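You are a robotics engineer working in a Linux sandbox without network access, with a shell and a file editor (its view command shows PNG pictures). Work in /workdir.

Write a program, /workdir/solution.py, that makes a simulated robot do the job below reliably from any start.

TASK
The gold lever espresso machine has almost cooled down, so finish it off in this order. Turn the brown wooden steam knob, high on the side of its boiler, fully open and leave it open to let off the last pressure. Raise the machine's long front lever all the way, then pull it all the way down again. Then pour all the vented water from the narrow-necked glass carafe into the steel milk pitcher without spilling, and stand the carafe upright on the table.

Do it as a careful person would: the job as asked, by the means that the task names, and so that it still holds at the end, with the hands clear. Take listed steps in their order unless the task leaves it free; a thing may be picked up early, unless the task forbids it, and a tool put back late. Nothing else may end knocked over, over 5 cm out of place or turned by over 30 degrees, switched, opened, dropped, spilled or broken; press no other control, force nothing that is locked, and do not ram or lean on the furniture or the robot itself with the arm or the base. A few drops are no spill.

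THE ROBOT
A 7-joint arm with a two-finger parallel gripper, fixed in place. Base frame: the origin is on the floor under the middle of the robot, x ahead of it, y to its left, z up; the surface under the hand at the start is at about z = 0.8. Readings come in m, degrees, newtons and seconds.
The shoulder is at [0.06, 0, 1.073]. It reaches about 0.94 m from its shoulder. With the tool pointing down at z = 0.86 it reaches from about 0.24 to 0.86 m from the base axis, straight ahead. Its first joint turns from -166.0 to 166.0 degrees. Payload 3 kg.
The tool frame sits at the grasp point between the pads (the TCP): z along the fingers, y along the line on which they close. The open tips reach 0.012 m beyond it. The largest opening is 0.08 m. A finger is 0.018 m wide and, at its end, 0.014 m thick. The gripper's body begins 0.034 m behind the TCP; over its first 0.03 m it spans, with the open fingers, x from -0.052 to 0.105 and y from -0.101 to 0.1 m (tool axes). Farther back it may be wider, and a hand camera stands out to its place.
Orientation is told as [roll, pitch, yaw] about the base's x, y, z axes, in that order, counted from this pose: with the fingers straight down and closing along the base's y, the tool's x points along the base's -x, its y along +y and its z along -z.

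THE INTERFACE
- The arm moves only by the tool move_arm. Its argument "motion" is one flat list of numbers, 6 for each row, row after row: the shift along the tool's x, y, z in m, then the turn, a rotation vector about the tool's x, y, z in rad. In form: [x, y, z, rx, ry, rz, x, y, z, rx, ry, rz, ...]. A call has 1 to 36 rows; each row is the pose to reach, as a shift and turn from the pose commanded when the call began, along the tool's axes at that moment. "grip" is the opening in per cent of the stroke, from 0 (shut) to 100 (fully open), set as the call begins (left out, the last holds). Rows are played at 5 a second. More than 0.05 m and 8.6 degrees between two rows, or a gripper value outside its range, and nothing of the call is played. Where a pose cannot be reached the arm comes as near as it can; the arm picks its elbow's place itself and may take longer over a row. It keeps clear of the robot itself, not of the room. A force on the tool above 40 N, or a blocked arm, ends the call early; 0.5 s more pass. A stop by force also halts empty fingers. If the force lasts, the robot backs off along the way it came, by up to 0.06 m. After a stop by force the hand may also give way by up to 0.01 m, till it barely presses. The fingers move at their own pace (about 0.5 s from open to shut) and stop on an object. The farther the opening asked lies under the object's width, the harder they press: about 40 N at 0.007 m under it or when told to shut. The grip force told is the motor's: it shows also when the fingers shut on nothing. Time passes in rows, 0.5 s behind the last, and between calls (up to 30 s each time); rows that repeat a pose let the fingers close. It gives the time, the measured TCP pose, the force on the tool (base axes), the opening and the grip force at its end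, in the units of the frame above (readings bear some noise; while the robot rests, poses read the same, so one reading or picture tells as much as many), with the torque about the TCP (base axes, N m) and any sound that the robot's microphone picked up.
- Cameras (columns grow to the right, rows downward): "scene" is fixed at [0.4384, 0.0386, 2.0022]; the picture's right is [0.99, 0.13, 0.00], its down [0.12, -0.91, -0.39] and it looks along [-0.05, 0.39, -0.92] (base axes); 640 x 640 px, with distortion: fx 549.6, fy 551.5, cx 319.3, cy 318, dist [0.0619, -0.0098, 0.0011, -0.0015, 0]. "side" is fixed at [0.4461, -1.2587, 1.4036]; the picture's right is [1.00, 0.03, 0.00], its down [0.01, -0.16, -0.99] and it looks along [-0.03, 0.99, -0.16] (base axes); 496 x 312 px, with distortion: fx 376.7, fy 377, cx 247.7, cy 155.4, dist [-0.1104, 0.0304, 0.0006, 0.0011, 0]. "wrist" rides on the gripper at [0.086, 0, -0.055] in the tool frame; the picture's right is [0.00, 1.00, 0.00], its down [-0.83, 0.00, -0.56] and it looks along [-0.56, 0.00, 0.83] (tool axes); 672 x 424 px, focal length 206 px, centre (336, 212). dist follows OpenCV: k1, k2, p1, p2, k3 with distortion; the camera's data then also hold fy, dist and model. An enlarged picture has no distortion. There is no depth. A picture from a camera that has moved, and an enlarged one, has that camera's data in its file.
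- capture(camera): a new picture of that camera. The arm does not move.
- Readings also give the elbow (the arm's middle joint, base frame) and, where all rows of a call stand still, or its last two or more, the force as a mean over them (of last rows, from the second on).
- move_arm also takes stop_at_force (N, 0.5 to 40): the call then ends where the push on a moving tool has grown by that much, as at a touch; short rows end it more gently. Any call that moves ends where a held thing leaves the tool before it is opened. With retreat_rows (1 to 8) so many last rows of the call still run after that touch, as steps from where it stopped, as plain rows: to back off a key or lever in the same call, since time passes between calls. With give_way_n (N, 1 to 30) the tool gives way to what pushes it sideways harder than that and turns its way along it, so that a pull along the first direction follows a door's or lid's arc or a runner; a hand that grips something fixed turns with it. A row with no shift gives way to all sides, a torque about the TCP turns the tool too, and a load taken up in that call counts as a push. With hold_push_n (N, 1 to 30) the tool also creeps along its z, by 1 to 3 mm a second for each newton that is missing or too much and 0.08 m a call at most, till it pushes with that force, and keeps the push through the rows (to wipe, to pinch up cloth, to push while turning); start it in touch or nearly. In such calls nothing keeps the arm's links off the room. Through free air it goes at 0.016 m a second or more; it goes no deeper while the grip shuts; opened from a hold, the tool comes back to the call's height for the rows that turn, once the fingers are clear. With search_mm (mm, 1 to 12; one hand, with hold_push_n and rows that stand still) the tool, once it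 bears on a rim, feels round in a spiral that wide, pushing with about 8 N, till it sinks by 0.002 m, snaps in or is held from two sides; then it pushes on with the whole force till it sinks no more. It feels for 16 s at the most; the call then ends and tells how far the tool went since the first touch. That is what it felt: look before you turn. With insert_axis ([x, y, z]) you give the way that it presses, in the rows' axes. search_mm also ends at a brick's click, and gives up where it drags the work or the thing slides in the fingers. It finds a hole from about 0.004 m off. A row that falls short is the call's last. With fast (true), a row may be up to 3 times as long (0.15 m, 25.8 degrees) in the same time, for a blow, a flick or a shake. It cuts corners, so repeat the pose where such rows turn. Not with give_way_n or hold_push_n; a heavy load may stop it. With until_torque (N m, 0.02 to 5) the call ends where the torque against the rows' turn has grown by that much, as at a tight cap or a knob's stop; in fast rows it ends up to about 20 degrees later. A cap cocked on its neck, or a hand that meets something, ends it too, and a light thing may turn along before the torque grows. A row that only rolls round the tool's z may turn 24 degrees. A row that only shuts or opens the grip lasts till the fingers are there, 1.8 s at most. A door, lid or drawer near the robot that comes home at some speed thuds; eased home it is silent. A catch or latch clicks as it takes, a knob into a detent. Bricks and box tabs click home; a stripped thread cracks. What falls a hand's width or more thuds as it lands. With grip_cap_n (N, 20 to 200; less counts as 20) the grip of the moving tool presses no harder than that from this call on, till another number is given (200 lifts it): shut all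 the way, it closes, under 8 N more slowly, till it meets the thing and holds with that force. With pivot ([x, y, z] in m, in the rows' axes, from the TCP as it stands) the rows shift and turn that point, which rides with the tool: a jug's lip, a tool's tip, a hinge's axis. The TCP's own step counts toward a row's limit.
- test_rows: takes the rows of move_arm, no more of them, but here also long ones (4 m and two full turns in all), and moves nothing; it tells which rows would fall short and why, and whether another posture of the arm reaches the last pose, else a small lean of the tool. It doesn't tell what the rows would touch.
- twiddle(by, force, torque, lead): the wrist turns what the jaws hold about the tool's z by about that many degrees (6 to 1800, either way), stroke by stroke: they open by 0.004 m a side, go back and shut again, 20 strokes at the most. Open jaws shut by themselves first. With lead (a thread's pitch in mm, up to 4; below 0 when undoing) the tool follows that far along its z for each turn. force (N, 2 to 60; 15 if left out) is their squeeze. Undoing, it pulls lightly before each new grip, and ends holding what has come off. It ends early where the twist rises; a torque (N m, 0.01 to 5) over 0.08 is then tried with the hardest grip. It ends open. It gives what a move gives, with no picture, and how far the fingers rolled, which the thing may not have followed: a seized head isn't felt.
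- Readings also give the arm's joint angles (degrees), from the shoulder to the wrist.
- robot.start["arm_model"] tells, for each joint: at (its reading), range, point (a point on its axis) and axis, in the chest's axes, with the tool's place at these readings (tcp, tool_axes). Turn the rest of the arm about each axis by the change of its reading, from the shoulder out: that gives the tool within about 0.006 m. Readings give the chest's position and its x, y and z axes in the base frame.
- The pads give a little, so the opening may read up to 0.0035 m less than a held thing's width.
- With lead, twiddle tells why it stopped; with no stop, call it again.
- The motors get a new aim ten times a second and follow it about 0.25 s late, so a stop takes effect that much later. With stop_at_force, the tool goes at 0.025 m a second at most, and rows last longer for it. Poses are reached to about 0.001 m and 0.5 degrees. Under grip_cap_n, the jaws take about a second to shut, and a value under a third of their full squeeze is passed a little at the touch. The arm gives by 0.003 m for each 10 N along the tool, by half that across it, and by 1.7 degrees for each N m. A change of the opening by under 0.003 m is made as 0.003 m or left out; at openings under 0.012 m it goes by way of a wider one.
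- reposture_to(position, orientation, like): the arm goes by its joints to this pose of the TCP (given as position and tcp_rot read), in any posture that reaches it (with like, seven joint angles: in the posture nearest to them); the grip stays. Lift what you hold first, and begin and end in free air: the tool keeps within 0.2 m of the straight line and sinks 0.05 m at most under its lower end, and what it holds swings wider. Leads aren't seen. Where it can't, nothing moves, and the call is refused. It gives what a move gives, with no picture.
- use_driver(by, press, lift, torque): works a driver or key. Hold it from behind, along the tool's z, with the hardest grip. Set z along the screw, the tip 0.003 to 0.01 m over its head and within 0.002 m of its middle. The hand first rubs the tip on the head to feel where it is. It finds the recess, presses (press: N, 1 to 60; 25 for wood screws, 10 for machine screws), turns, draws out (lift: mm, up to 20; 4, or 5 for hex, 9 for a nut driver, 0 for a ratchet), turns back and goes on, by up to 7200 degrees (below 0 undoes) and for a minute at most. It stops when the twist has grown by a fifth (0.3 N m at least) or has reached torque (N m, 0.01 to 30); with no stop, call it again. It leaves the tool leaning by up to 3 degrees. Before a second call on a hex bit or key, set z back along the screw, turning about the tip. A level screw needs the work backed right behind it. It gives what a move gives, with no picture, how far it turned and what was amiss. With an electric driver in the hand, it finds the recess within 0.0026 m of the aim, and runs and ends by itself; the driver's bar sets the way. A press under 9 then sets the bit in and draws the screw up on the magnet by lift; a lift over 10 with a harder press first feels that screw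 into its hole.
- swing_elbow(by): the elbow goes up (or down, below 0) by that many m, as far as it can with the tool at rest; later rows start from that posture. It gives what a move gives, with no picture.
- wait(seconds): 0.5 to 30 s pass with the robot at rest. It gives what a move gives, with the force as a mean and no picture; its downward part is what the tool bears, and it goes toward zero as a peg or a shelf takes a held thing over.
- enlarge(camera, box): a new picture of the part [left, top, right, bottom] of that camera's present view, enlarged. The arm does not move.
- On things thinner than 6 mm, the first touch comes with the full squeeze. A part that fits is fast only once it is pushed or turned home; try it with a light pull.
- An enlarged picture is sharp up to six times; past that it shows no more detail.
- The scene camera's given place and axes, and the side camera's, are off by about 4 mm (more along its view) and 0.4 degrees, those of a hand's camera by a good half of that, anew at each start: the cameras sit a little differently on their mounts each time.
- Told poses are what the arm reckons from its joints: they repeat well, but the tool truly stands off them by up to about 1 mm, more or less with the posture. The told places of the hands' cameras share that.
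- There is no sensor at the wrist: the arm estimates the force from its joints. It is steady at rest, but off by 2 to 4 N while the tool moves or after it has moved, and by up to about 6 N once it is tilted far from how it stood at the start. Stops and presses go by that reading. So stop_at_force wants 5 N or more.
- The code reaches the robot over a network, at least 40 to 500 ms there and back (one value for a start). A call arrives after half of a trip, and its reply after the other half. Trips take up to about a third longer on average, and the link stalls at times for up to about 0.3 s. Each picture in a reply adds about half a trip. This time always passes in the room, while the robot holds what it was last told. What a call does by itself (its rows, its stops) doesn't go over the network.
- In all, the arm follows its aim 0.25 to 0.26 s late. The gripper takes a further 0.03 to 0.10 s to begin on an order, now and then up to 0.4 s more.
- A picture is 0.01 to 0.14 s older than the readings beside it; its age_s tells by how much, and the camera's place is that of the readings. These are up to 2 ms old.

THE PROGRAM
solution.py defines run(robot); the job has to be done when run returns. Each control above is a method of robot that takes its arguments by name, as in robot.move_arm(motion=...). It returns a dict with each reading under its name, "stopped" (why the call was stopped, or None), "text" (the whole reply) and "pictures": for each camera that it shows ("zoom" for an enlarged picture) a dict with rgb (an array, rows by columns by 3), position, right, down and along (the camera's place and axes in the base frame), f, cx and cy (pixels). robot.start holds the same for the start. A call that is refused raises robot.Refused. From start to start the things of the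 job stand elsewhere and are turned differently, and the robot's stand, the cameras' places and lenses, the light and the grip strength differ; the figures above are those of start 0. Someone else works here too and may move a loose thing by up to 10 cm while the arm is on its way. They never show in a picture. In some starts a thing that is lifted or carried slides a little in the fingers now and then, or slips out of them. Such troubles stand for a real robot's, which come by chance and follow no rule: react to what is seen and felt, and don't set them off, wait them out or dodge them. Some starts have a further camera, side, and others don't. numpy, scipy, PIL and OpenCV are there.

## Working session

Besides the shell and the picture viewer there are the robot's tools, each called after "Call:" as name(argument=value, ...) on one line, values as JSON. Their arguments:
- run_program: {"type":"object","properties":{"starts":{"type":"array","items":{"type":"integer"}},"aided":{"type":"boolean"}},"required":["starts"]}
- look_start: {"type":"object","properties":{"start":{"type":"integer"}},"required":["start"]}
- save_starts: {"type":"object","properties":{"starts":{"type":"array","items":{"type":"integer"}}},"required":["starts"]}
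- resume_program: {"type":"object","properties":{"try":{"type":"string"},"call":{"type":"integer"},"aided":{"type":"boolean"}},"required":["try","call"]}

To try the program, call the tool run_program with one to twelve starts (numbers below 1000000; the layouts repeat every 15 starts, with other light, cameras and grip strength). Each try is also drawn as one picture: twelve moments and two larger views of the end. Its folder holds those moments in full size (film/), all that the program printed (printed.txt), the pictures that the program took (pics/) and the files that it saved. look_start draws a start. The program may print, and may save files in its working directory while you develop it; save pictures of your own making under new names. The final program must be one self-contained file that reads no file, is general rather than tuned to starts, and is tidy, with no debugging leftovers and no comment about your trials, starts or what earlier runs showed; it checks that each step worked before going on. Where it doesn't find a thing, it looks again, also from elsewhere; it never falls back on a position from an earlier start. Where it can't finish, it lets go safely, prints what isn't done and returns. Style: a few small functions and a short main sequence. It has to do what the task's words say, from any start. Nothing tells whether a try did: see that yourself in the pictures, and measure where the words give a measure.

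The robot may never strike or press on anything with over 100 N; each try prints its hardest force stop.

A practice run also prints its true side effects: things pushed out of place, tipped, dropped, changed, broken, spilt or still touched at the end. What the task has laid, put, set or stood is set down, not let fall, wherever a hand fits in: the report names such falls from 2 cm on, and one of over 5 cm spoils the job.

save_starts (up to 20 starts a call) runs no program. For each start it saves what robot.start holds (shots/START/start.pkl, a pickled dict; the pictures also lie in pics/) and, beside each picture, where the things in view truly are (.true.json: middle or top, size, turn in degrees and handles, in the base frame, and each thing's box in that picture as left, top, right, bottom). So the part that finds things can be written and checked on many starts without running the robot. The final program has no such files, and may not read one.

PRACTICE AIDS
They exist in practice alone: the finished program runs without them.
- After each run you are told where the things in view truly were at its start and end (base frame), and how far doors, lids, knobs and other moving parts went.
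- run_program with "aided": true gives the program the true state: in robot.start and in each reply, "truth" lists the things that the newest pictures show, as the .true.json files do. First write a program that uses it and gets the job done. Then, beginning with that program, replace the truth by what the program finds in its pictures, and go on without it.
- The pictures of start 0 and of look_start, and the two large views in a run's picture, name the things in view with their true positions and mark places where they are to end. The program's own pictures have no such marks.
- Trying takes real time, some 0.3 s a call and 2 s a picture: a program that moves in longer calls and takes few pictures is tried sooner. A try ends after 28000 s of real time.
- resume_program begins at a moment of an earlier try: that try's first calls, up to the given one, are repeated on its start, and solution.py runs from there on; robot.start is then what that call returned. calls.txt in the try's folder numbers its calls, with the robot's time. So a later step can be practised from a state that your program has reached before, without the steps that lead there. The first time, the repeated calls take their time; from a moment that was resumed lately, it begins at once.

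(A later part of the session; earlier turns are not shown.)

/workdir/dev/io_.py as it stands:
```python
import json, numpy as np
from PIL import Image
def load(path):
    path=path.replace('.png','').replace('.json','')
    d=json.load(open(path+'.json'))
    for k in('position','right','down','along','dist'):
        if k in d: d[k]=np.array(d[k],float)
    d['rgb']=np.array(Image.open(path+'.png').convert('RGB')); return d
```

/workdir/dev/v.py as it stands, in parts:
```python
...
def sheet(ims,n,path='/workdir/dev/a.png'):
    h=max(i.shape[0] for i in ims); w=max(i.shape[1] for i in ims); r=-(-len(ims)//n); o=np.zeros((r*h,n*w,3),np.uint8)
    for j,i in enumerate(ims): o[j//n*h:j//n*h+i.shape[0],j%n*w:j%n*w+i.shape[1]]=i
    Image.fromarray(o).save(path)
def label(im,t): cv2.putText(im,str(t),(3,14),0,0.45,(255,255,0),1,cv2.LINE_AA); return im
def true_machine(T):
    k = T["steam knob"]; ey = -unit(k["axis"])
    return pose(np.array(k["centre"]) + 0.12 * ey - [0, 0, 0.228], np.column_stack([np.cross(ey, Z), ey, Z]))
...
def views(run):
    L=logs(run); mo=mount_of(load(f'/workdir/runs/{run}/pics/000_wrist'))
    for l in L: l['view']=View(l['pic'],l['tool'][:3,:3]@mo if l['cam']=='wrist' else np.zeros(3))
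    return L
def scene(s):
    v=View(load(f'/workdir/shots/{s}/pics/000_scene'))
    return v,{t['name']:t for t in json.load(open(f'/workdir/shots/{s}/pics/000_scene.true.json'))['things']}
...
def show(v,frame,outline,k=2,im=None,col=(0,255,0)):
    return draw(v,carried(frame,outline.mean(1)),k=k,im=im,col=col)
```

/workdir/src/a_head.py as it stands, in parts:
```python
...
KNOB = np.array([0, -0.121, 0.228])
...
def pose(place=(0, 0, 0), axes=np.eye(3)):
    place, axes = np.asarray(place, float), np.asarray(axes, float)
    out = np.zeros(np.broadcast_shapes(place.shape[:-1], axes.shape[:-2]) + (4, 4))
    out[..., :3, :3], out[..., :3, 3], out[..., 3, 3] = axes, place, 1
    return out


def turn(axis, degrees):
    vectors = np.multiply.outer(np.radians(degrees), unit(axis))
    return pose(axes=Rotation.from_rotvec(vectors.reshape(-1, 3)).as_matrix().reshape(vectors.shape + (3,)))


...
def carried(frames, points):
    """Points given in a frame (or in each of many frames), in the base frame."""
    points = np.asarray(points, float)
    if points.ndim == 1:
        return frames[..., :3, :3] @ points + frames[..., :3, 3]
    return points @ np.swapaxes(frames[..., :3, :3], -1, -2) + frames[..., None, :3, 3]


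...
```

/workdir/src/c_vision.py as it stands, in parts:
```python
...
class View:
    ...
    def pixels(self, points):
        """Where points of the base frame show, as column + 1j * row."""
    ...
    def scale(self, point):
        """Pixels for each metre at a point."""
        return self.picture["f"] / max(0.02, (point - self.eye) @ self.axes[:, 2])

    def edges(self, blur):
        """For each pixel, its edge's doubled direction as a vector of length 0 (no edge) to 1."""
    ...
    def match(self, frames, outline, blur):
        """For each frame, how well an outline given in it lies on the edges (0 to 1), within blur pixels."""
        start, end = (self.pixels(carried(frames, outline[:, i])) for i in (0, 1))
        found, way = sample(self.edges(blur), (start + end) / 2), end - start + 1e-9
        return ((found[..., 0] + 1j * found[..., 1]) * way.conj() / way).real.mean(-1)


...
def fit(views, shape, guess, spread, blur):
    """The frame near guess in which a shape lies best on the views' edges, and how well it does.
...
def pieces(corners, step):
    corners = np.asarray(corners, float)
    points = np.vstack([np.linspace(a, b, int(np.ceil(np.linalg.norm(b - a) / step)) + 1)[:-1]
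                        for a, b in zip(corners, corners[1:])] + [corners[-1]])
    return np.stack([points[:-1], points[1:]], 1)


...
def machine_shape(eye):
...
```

View /workdir/dev/a.png

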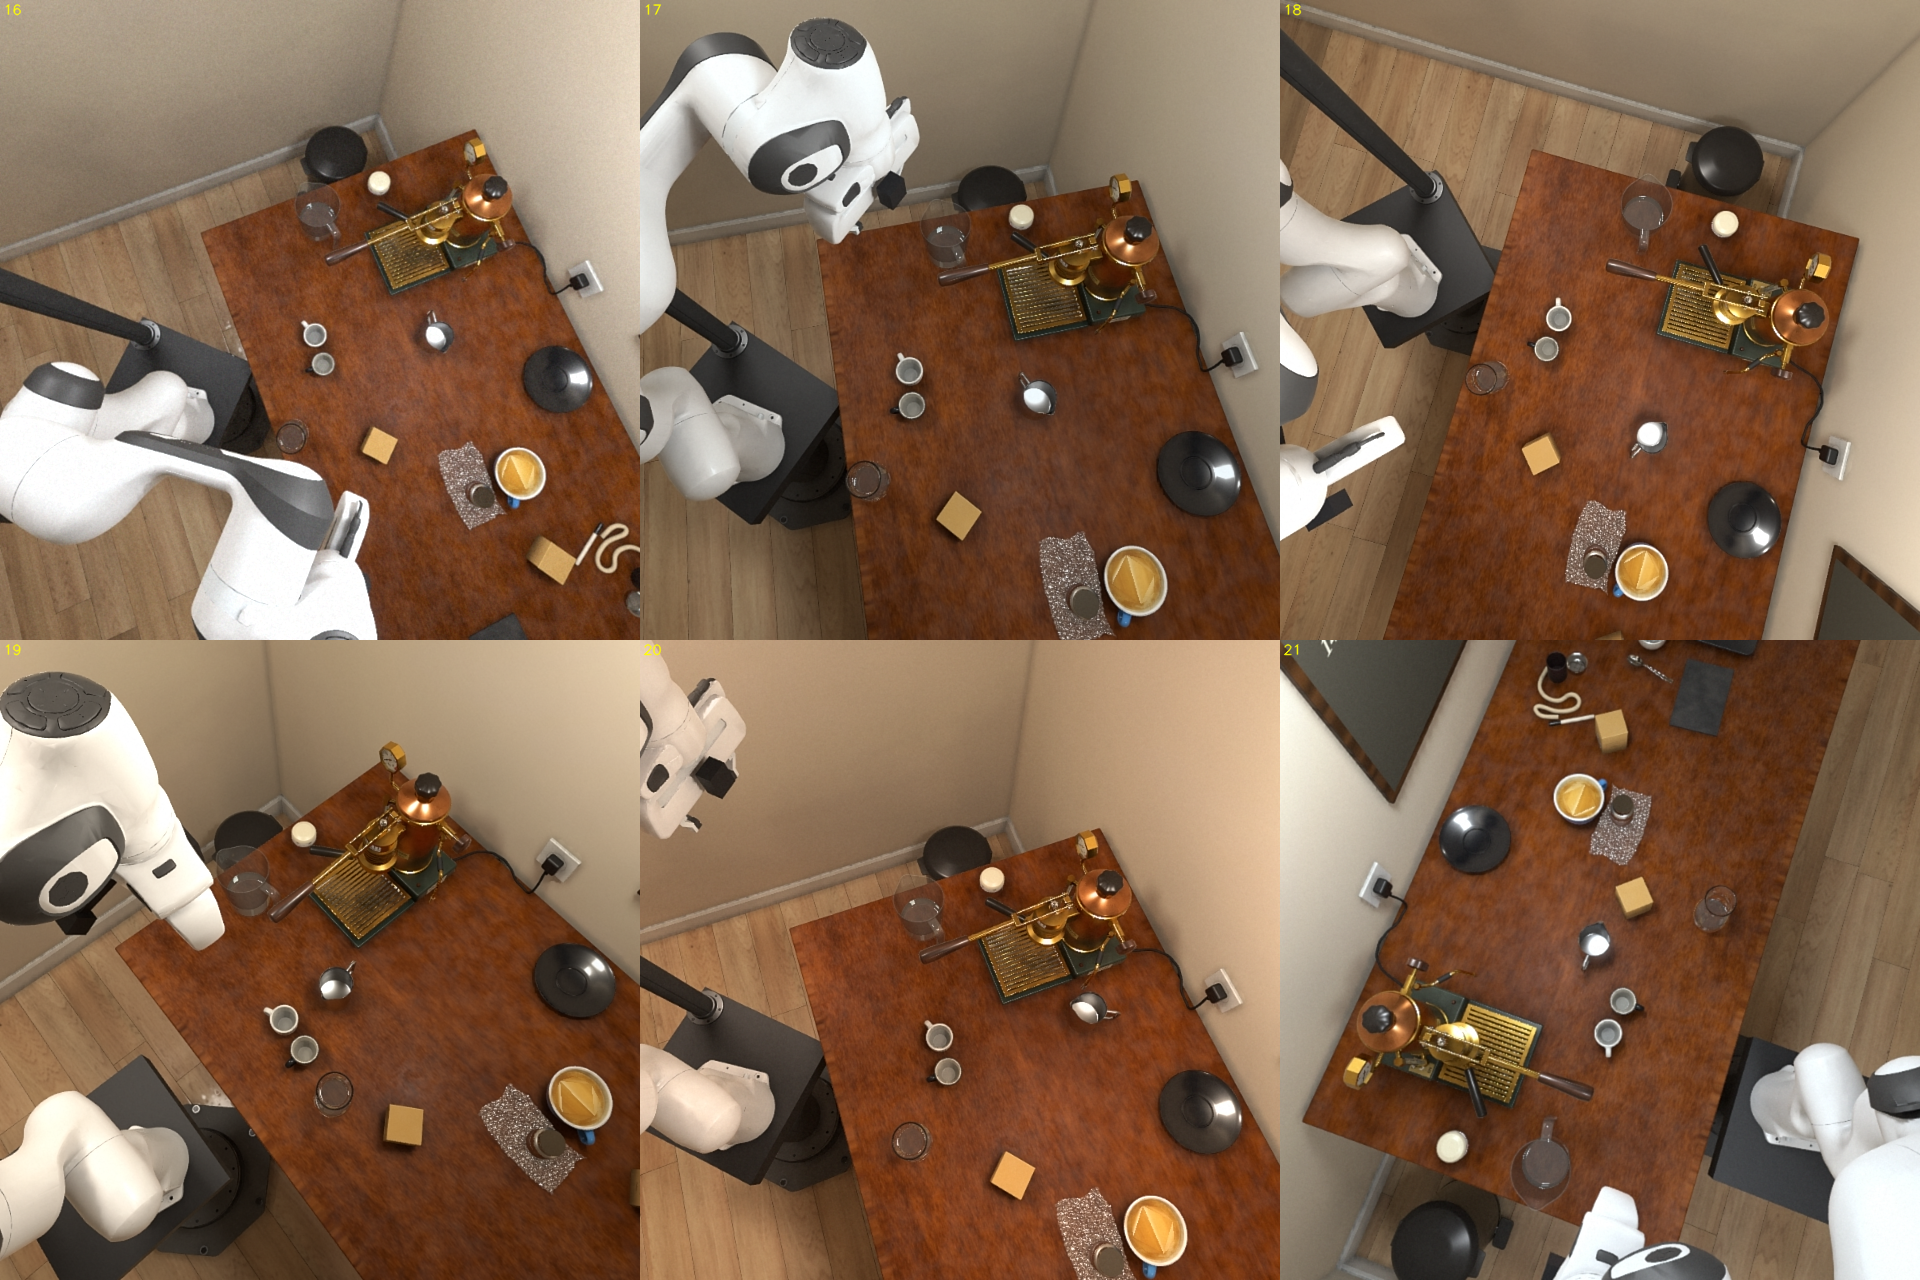

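```bash
cd /workdir && cat > dev/q.py <<'E'
exec(open('/workdir/dev/v.py').read())
TABLE=0.8
def table_grid(view, step, height=0):
    g=np.arange(-1.1,1.1,step); P=np.stack([*np.meshgrid(g,g),np.full((len(g),len(g)),TABLE)],-1).reshape(-1,3)
    px=view.pixels(P+height*Z); h,w=view.rgb.shape[:2]
    r=np.linalg.norm(P[:,:2],axis=1)
    return P[(px.real>0)&(px.real<w)&(px.imag>0)&(px.imag<h)&(r<1.15)&(r>0.45)]
def search(view):
    P=table_grid(view,0.02,0.2)
    outline=machine_shape(np.array([-0.3,0,1.2]))[::2]
    bars=np.vstack([pieces([(-0.085,y,0.033),(-0.225,y,0.033)],0.04) for y in np.linspace(-0.07,0.07,5)])
    outline=np.vstack([outline,bars])
    yaws=np.arange(0,360,6)
    blur=0.007*view.scale(P.mean(0))
    S=np.array([view.match(pose(P)@turn(Z,y),outline,blur) for y in yaws])
    order=np.argsort(-S.ravel())[:200]
    out=[]
    for i in order:
        a,b=np.unravel_index(i,S.shape); f=pose(P[b])@turn(Z,yaws[a])
        if all(np.linalg.norm(carried(f,(-0.15,0,0))-carried(g,(-0.15,0,0)))>0.04 or np.abs(f-g)[:3,:3].max()>0.3 for g,_ in out): out.append((f,S[a,b]))
        if len(out)==4: break
    return out
for s in range(0,75):
    v,T=scene(s); m=true_machine(T); t=time.time()
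    c=search(v); t1=time.time()-t
    fits=[fit([v],machine_shape,f,[.012,.012,0.002,0,0,4],0.007) for f,_ in c]
    b=int(np.argmax([x[1] for x in fits])); e=np.linalg.inv(m)@fits[b][0]
    print(s,round(m[2,3],3),round(t1,1),b,[round(float(x[1]),2) for x in c],[round(float(x[1]),2) for x in fits],(e[:3,3]*1000).round(0),round(np.degrees(np.arctan2(e[1,0],e[0,0])),1))
E
python dev/q.py
```

```text
0 0.8 1.3 3 [0.32, 0.21, 0.18, 0.18] [0.47, 0.26, 0.19, 0.47] [12. -2.  3.] 0.6
1 0.8 3.0 0 [0.32, 0.18, 0.17, 0.16] [0.52, 0.22, 0.24, 0.17] [0. 5. 1.] 0.2
2 0.8 1.4 3 [0.34, 0.28, 0.22, 0.21] [0.5, 0.5, 0.24, 0.5] [-7.  2.  2.] 0.6
3 0.8 1.6 0 [0.36, 0.21, 0.19, 0.17] [0.59, 0.22, 0.24, 0.16] [ 2.  5. -2.] 0.2
4 0.8 1.0 2 [0.29, 0.18, 0.17, 0.16] [0.53, 0.19, 0.53, 0.19] [-4.  4. -4.] 0.2
5 0.8 1.4 2 [0.29, 0.18, 0.17, 0.15] [0.56, 0.15, 0.56, 0.18] [11.  0.  0.] -0.3
6 0.8 1.4 1 [0.29, 0.21, 0.17, 0.16] [0.45, 0.45, 0.21, 0.45] [ 5. -6.  4.] 0.7
7 0.8 1.3 3 [0.29, 0.2, 0.18, 0.18] [0.5, 0.28, 0.22, 0.5] [-7.  7. -1.] 0.1
8 0.8 0.9 0 [0.27, 0.17, 0.17, 0.16] [0.44, 0.24, 0.43, 0.24] [ 2. 15.  2.] 0.4
9 0.8 1.0 1 [0.26, 0.16, 0.16, 0.15] [0.48, 0.48, 0.47, 0.48] [-3. -4. -1.] -0.2
10 0.8 1.3 2 [0.28, 0.16, 0.16, 0.15] [0.45, 0.23, 0.46, 0.15] [ 2. -1.  2.] -0.7
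11 0.8 1.4 0 [0.29, 0.19, 0.16, 0.16] [0.55, 0.19, 0.21, 0.53] [2. 5. 2.] -0.2
12 0.8 1.1 1 [0.31, 0.17, 0.16, 0.16] [0.52, 0.53, 0.15, 0.52] [ 4. -2. -1.] 0.1
13 0.8 1.7 0 [0.31, 0.18, 0.18, 0.16] [0.53, 0.53, 0.26, 0.17] [-2.  2.  0.] 0.1
14 0.8 1.6 3 [0.34, 0.19, 0.19, 0.18] [0.56, 0.24, 0.16, 0.57] [ 5. -5. -0.] -0.5
15 0.8 1.4 2 [0.34, 0.21, 0.19, 0.19] [0.57, 0.19, 0.57, 0.18] [ 0.  5. -0.] 0.3
16 0.8 2.0 0 [0.27, 0.15, 0.14, 0.14] [0.49, 0.49, 0.2, 0.27] [ 8. -1.  3.] -0.5
17 0.8 1.8 0 [0.35, 0.2, 0.17, 0.17] [0.52, 0.28, 0.52, 0.29] [1. 8. 4.] 0.8
18 0.8 1.4 3 [0.32, 0.21, 0.16, 0.16] [0.54, 0.25, 0.19, 0.54] [10. -5.  4.] -0.1
19 0.8 1.3 3 [0.34, 0.22, 0.22, 0.21] [0.5, 0.28, 0.51, 0.51] [1. 2. 5.] 0.0
20 0.8 1.5 3 [0.33, 0.19, 0.17, 0.16] [0.54, 0.26, 0.18, 0.55] [ -4. -12.   3.] -0.0
21 0.8 1.5 0 [0.31, 0.17, 0.17, 0.17] [0.54, 0.54, 0.19, 0.18] [ -0. -10.   3.] -0.5
22 0.8 1.2 2 [0.29, 0.19, 0.19, 0.18] [0.47, 0.46, 0.48, 0.21] [9. 9. 3.] 0.8
23 0.8 1.4 0 [0.35, 0.19, 0.19, 0.18] [0.58, 0.57, 0.21, 0.18] [4. 3. 1.] -0.1
24 0.8 0.9 0 [0.31, 0.19, 0.17, 0.17] [0.5, 0.22, 0.18, 0.15] [ 4. -1. -0.] -0.9
25 0.8 1.4 0 [0.32, 0.16, 0.16, 0.16] [0.5, 0.16, 0.21, 0.16] [-1. -4.  2.] -0.1
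26 0.8 0.9 0 [0.28, 0.17, 0.16, 0.14] [0.51, 0.22, 0.5, 0.17] [ 7.  6. -1.] -0.1
27 0.8 1.0 3 [0.33, 0.2, 0.2, 0.18] [0.47, 0.46, 0.47, 0.47] [-0. 10. -1.] 0.6
28 0.8 2.3 0 [0.29, 0.16, 0.15, 0.15] [0.5, 0.5, 0.2, 0.16] [-5.  1.  1.] 0.6
29 0.8 1.0 0 [0.29, 0.18, 0.18, 0.16] [0.52, 0.23, 0.19, 0.17] [-4.  5.  0.] -0.1
30 0.8 2.0 3 [0.32, 0.16, 0.15, 0.15] [0.5, 0.2, 0.2, 0.5] [  7. -10.   1.] -0.9
31 0.8 2.1 0 [0.33, 0.2, 0.19, 0.18] [0.55, 0.55, 0.55, 0.25] [ 7. -1.  4.] 0.4
32 0.8 1.2 0 [0.32, 0.19, 0.19, 0.17] [0.53, 0.19, 0.18, 0.53] [-8. -2.  1.] 0.2
33 0.8 1.5 2 [0.29, 0.17, 0.16, 0.15] [0.48, 0.2, 0.48, 0.26] [-0.  7. -1.] -0.1
34 0.8 1.0 0 [0.33, 0.2, 0.18, 0.17] [0.52, 0.52, 0.15, 0.51] [ 9. -4. -1.] 0.0
35 0.8 1.0 3 [0.29, 0.17, 0.16, 0.15] [0.49, 0.23, 0.16, 0.49] [ 5. -6.  0.] 0.2
36 0.8 1.5 2 [0.33, 0.19, 0.18, 0.16] [0.49, 0.22, 0.49, 0.17] [-2.  5.  2.] -0.9
37 0.8 1.3 0 [0.28, 0.19, 0.17, 0.15] [0.53, 0.24, 0.52, 0.53] [10. -9.  1.] -0.7
38 0.8 1.4 2 [0.32, 0.19, 0.16, 0.15] [0.48, 0.22, 0.48, 0.2] [  3. -10.   2.] -1.5
39 0.8 1.1 0 [0.31, 0.2, 0.17, 0.14] [0.5, 0.23, 0.21, 0.5] [-1.  4.  4.] -0.1
40 0.8 2.1 1 [0.33, 0.2, 0.18, 0.17] [0.51, 0.51, 0.24, 0.2] [5. 3. 2.] 0.7
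41 0.8 1.4 0 [0.26, 0.17, 0.14, 0.13] [0.51, 0.14, 0.5, 0.2] [  9. -13.   0.] -0.4
42 0.8 1.2 0 [0.25, 0.2, 0.16, 0.15] [0.51, 0.23, 0.23, 0.17] [-7. -3. -3.] 0.3
43 0.8 1.5 0 [0.3, 0.17, 0.16, 0.16] [0.48, 0.48, 0.47, 0.46] [ 8. -7. -2.] -0.1
44 0.8 1.3 0 [0.33, 0.22, 0.17, 0.17] [0.52, 0.26, 0.18, 0.2] [ 2.  5. -2.] 0.6
45 0.8 1.2 0 [0.3, 0.19, 0.18, 0.18] [0.52, 0.52, 0.51, 0.15] [-6. -4. -1.] 0.0
46 0.8 1.8 1 [0.31, 0.2, 0.18, 0.16] [0.5, 0.5, 0.25, 0.5] [ -4. -12.   3.] -0.2
47 0.8 1.2 2 [0.28, 0.17, 0.16, 0.15] [0.52, 0.18, 0.53, 0.15] [5. 2. 4.] -0.2
48 0.8 1.6 0 [0.35, 0.18, 0.17, 0.17] [0.52, 0.51, 0.17, 0.17] [ 9. -2.  0.] -0.2
49 0.8 1.4 1 [0.32, 0.17, 0.17, 0.16] [0.54, 0.54, 0.2, 0.54] [1. 8. 0.] 0.2
50 0.8 1.2 0 [0.27, 0.16, 0.15, 0.15] [0.51, 0.19, 0.5, 0.16] [11.  4.  1.] -0.1
51 0.8 1.7 0 [0.3, 0.18, 0.17, 0.16] [0.47, 0.21, 0.22, 0.47] [-5.  4.  2.] -0.1
52 0.8 1.2 3 [0.28, 0.19, 0.18, 0.16] [0.49, 0.25, 0.18, 0.51] [15. -1. -2.] -0.1
53 0.8 1.4 0 [0.32, 0.19, 0.16, 0.15] [0.55, 0.21, 0.51, 0.54] [2. 3. 0.] -0.3
54 0.8 1.8 0 [0.31, 0.19, 0.18, 0.16] [0.55, 0.19, 0.25, 0.53] [2. 5. 2.] 0.1
55 0.8 1.6 0 [0.35, 0.2, 0.2, 0.19] [0.54, 0.54, 0.54, 0.19] [2. 9. 0.] 0.1
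56 0.8 1.4 3 [0.31, 0.19, 0.18, 0.17] [0.49, 0.49, 0.21, 0.49] [-10.   1.   1.] 0.0
57 0.8 1.1 0 [0.3, 0.17, 0.17, 0.17] [0.51, 0.18, 0.5, 0.17] [5. 5. 0.] 0.4
58 0.8 1.2 3 [0.32, 0.19, 0.17, 0.14] [0.51, 0.22, 0.17, 0.52] [-13. -15.   1.] -0.2
59 0.8 1.4 3 [0.32, 0.24, 0.18, 0.17] [0.52, 0.27, 0.23, 0.55] [2. 0. 1.] 0.4
60 0.8 1.5 0 [0.32, 0.17, 0.16, 0.16] [0.52, 0.51, 0.15, 0.5] [ 3. -2. -1.] -0.4
61 0.8 1.8 0 [0.3, 0.17, 0.15, 0.15] [0.51, 0.22, 0.51, 0.2] [8. 7. 4.] 0.5
62 0.8 1.5 0 [0.3, 0.16, 0.15, 0.15] [0.51, 0.19, 0.18, 0.2] [-1.  1.  2.] 0.4
63 0.8 1.3 0 [0.31, 0.2, 0.17, 0.16] [0.54, 0.21, 0.51, 0.14] [-1.  3. -1.] 0.1
64 0.8 1.2 0 [0.27, 0.19, 0.17, 0.17] [0.53, 0.18, 0.24, 0.17] [-0.  0.  0.] 0.2
65 0.8 1.7 3 [0.33, 0.15, 0.15, 0.15] [0.54, 0.18, 0.16, 0.55] [-2. -3. -1.] 0.1
66 0.8 1.4 0 [0.34, 0.18, 0.16, 0.15] [0.5, 0.5, 0.16, 0.15] [ 4. -2.  0.] -0.1
67 0.8 1.0 0 [0.27, 0.17, 0.17, 0.16] [0.45, 0.44, 0.45, 0.44] [-4.  1. -5.] -0.4
68 0.8 1.3 2 [0.36, 0.21, 0.19, 0.19] [0.55, 0.29, 0.55, 0.21] [-2. -3.  2.] 0.4
69 0.8 1.9 0 [0.29, 0.21, 0.16, 0.15] [0.53, 0.22, 0.53, 0.22] [-1.  3. -0.] 0.1
70 0.8 1.6 0 [0.33, 0.18, 0.16, 0.14] [0.54, 0.24, 0.22, 0.53] [-2. -3.  1.] 0.1
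71 0.8 1.4 0 [0.3, 0.23, 0.17, 0.16] [0.49, 0.24, 0.17, 0.16] [1. 8. 0.] 0.0
72 0.8 1.1 0 [0.31, 0.19, 0.17, 0.17] [0.51, 0.5, 0.16, 0.18] [0. 1. 0.] 0.4
73 0.8 1.5 0 [0.33, 0.23, 0.21, 0.17] [0.52, 0.51, 0.27, 0.21] [ 0. -7.  0.] -0.0
74 0.8 1.1 0 [0.29, 0.21, 0.17, 0.17] [0.54, 0.2, 0.54, 0.53] [ 3. -4. -4.] -0.3
```

```bash
cd /workdir && cat > dev/q.py <<'E'
exec(open('/workdir/dev/v.py').read())
RUNS=[f'015_start{i}' for i in range(1,6)]+[f'016_start{i}' for i in range(6,16)]
rng=np.random.default_rng(1); ims=[]
for r in RUNS:
    L=views(r); M=[l for l in L if l['tag']=='machine' and l['cam']=='wrist']; m=true_machine(M[0]['truth'])
    out=[]
    for vs in ([M[0]['view']],[M[0]['view'],M[1]['view']]):
      for k in range(2):
        g=m@pose(rng.normal(0,1,3)*[.012,.012,.003])@turn(Z,rng.normal(0,1.2))
        f,sc=fit(vs,machine_shape,g,[.012,.012,.004,0,0,1.5],0.006); e=np.linalg.inv(m)@f
        out.append(f"{(carried(e,KNOB)-KNOB)*1000} {np.degrees(np.arctan2(e[1,0],e[0,0])):.1f} {sc:.2f}")
    print(r[4:],' | '.join(out).replace('  ',' ')) if 0 else None
    np.set_printoptions(precision=1); print(r[4:],*out,sep=' | ')
    if len(ims)<4: ims.append(show(M[0]['view'],m,machine_shape(carried(np.linalg.inv(m),M[0]['view'].eye)),k=1.4))
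sheet(ims,2)
E
python dev/q.py
```

```text
start1 | [ 0.7389 -0.5533  1.3873] 0.0 0.52 | [1.5481 0.329  1.4833] 0.4 0.52 | [ 1.3663 -0.3773 -0.3611] 0.2 0.43 | [ 1.3944 -0.4239 -0.2838] 0.2 0.43
start2 | [3.1 0.4 0.7] 0.3 0.48 | [3.3 0.6 0.9] 0.3 0.48 | [4.2 0.1 2.7] 0.3 0.39 | [ 3.8 -0.2  2.5] 0.2 0.39
start3 | [0.4 3.6 0.8] 0.4 0.52 | [-0.2  3.2  0.6] 0.3 0.52 | [1.8 0.6 2.1] 0.6 0.43 | [1.8 1.  1.8] 0.7 0.43
start4 | [ 5.6 -0.1  0.8] 1.2 0.57 | [ 5.9 -0.1  0.9] 1.2 0.57 | [7.3 0.4 0.9] 1.3 0.46 | [7.4 0.9 0.8] 1.4 0.46
start5 | [1.8 2.4 2.2] 0.2 0.55 | [0.4 1.  2.1] -0.3 0.55 | [2.6 1.9 2.8] 0.0 0.45 | [2.6 2.  2.8] 0.1 0.45
start6 | [4.3 1.3 0.9] 0.7 0.56 | [4.7 1.7 0.9] 0.9 0.56 | [4.8 1.8 0.9] 0.9 0.44 | [5.5 1.8 1.2] 0.9 0.43
start7 | [0.7 4.2 2.5] 0.3 0.53 | [0.5 3.2 2.4] 0.3 0.53 | [0.2 1.1 3.3] -0.3 0.43 | [0.4 1.3 3.3] -0.3 0.43
start8 | [2.  1.2 1.3] 0.1 0.51 | [2.1 1.3 1.2] 0.2 0.51 | [3.9 1.7 3.1] 0.3 0.42 | [3.9 1.5 3.1] 0.3 0.42
start9 | [3.5 0.8 1.6] -0.4 0.53 | [3.1 0.2 2.4] -0.4 0.54 | [4.  0.3 3.6] -0.3 0.45 | [4.5 0.6 4. ] -0.1 0.45
start10 | [ 1.7 -0.2  1.4] 0.2 0.50 | [ 1.6 -0.4  1.5] 0.1 0.50 | [ 2.2 -1.4  3. ] -0.1 0.40 | [ 2.2 -1.1  3.1] -0.1 0.40
start11 | [ 4.3  0.9 -1.4] 0.1 0.54 | [ 4.1  0.9 -1.4] 0.0 0.54 | [ 4.2  0.1 -1.6] 0.2 0.44 | [ 4.   0.7 -1.6] 0.0 0.44
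start12 | [1.7 1.5 1.4] -0.2 0.51 | [2.3 2.1 1.4] -0.2 0.51 | [2.8 1.4 2. ] -0.1 0.43 | [2.6 0.8 1.9] -0.2 0.42
start13 | [-0.8  0.   2. ] -0.4 0.56 | [-0.8 -0.2  1.9] -0.4 0.56 | [-0.8  0.5  1.8] -0.6 0.46 | [-0.8  0.2  1.7] -0.6 0.45
start14 | [ 0.5 -0.8  0.3] -0.4 0.47 | [0.5 0.1 0.1] -0.4 0.47 | [ 2.7 -1.3  2.6] -0.1 0.38 | [ 3.3 -0.5  2.4] 0.2 0.39
start15 | [1.1 0.3 1.6] -0.3 0.51 | [1.4 1.6 1.9] -0.2 0.51 | [2.1 0.4 2.1] -0.1 0.42 | [2.7 0.5 2.8] -0.1 0.43
```

View /workdir/dev/a.png

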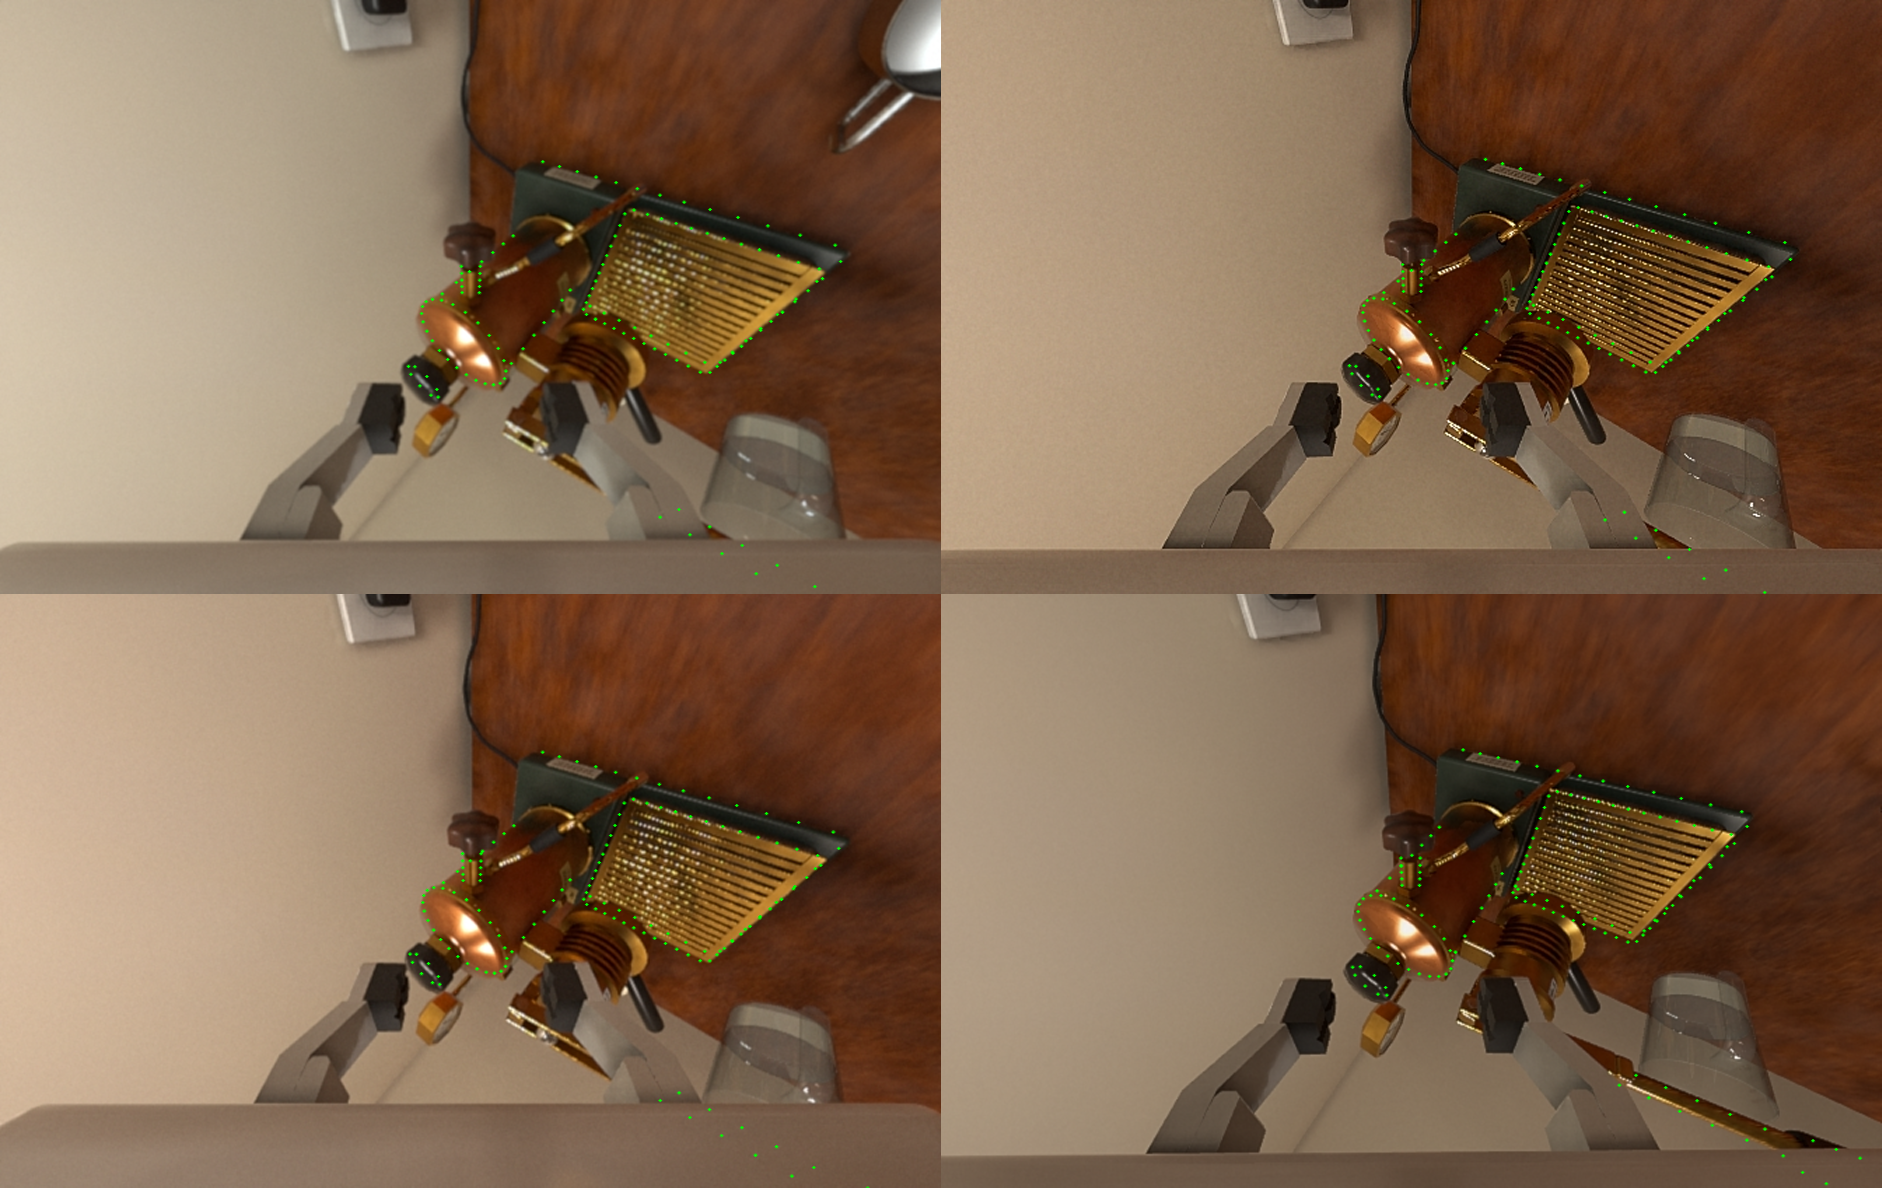

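```bash
cd /workdir && cat >> dev/v.py <<'E'
RUNS=[f'015_start{i}' for i in range(1,6)]+[f'016_start{i}' for i in range(6,16)]
E
cat > dev/q.py <<'E'
exec(open('/workdir/dev/v.py').read())
ims=[]
for r in RUNS[::5]:
    L=views(r); K=[l for l in L if l['tag']=='knob']; m=true_machine(K[0]['truth'])
    for l in K[:5]:
        v=l['view']; a=l['truth']['steam knob']['now']
        im=np.clip(255*(v.rgb/255.)**0.6,0,255).astype(np.uint8)
        ims.append(label(cv2.resize(im,(380,380)),f"{a} {v.rgb.shape} {v.scale(carried(m,KNOB)):.0f}"))
sheet(ims,5)
E
python dev/q.py
```

```text
(no output)
```

View /workdir/dev/a.png

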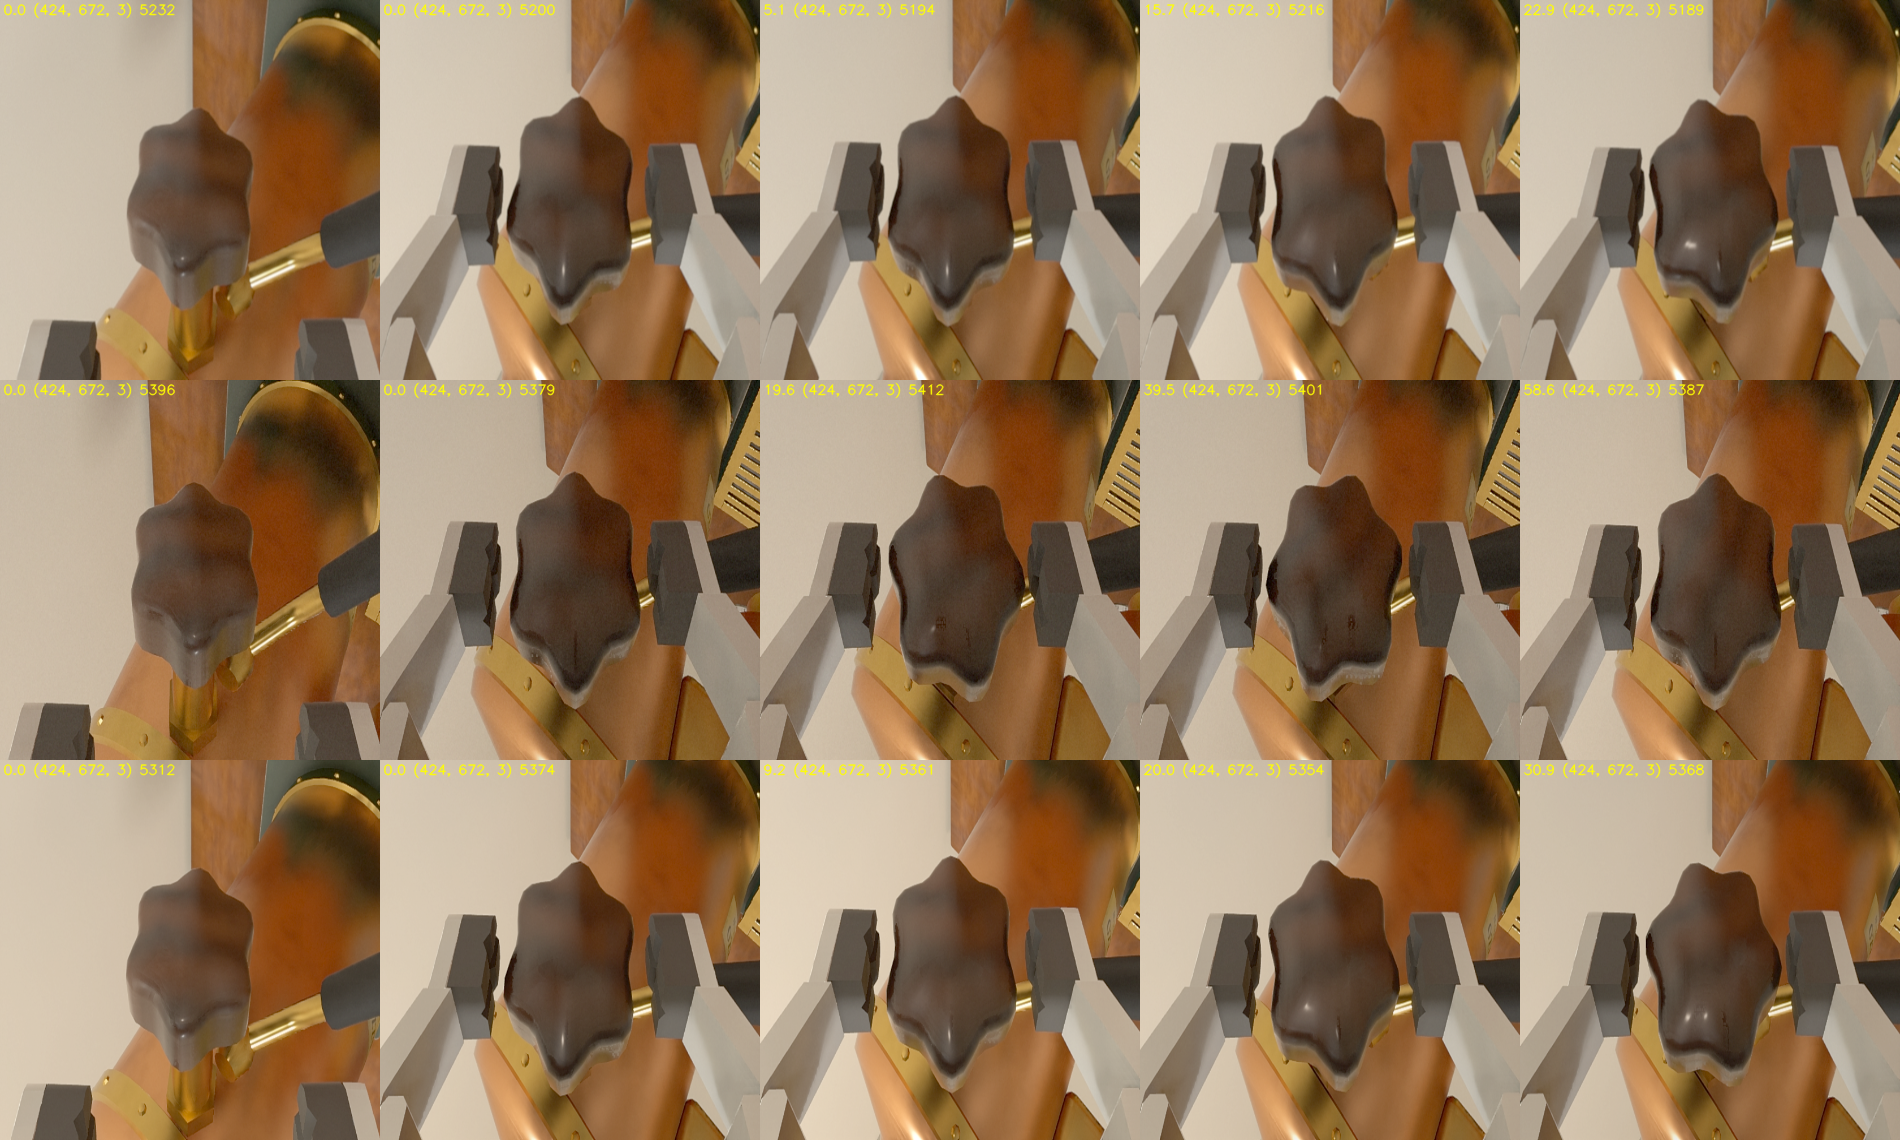

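```bash
cd /workdir && cat > dev/q.py <<'E'
exec(open('/workdir/dev/v.py').read())
from scipy.optimize import minimize
D=[]
for r in RUNS:
    L=views(r); K=[l for l in L if l['tag']=='knob']
    for l in K[:4]:
        D.append((l['view'],true_machine(l['truth'])@pose(KNOB)@turn(-Y,l['truth']['steam knob']['now'])))
        l['view'].edges(3); l['view'].maps={k:v.astype(np.float32) for k,v in l['view'].maps.items()}
def shp(p):
    R,A,B,yo,yi=p
    def f(eye):
        a=np.linspace(0,2*np.pi,97); rad=R+A*np.cos(6*a)+B*np.cos(12*a)
        e=pieces(np.column_stack([rad*np.cos(a),0*a,rad*np.sin(a)]),1)
        seen=(np.cross(Y,e[:,1]-e[:,0])*(eye-e[:,0])).sum(1)>0
        return e+np.where(seen,yi,yo)[:,None,None]*Y
    return f
def score(x):
    p=x[:5]*1e-3
    return -np.mean([v.match((k@pose(x[5:8]*1e-3*[1,0,1]))[None],shp(p)(carried(np.linalg.inv(k),v.eye)),3)[0] for v,k in D])
x0=np.array([19,2,0,-7,7,0,0,0.]); print(score(x0))
r=minimize(score,x0,method='Nelder-Mead',options=dict(initial_simplex=np.vstack([x0,x0+np.diag([.7,.5,.3,1.5,1.5,.5,.1,.5])]),maxfev=500,xatol=.02,fatol=1e-4)); print(r.x,r.fun)
ims=[]
for v,k in D[::7][:9]:
    ims.append(show(v,k,shp(r.x[:5]*1e-3)(carried(np.linalg.inv(k),v.eye)),k=1,im=np.clip(255*(v.rgb/255.)**0.6,0,255).astype(np.uint8))[:,120:550])
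sheet(ims,3)
E
python dev/q.py
```

```text
-0.34009875326570377
[19.4443  1.8118  0.1199 -5.6499  8.2046  0.4226 -0.0479  0.3676] -0.40527467272979817
```

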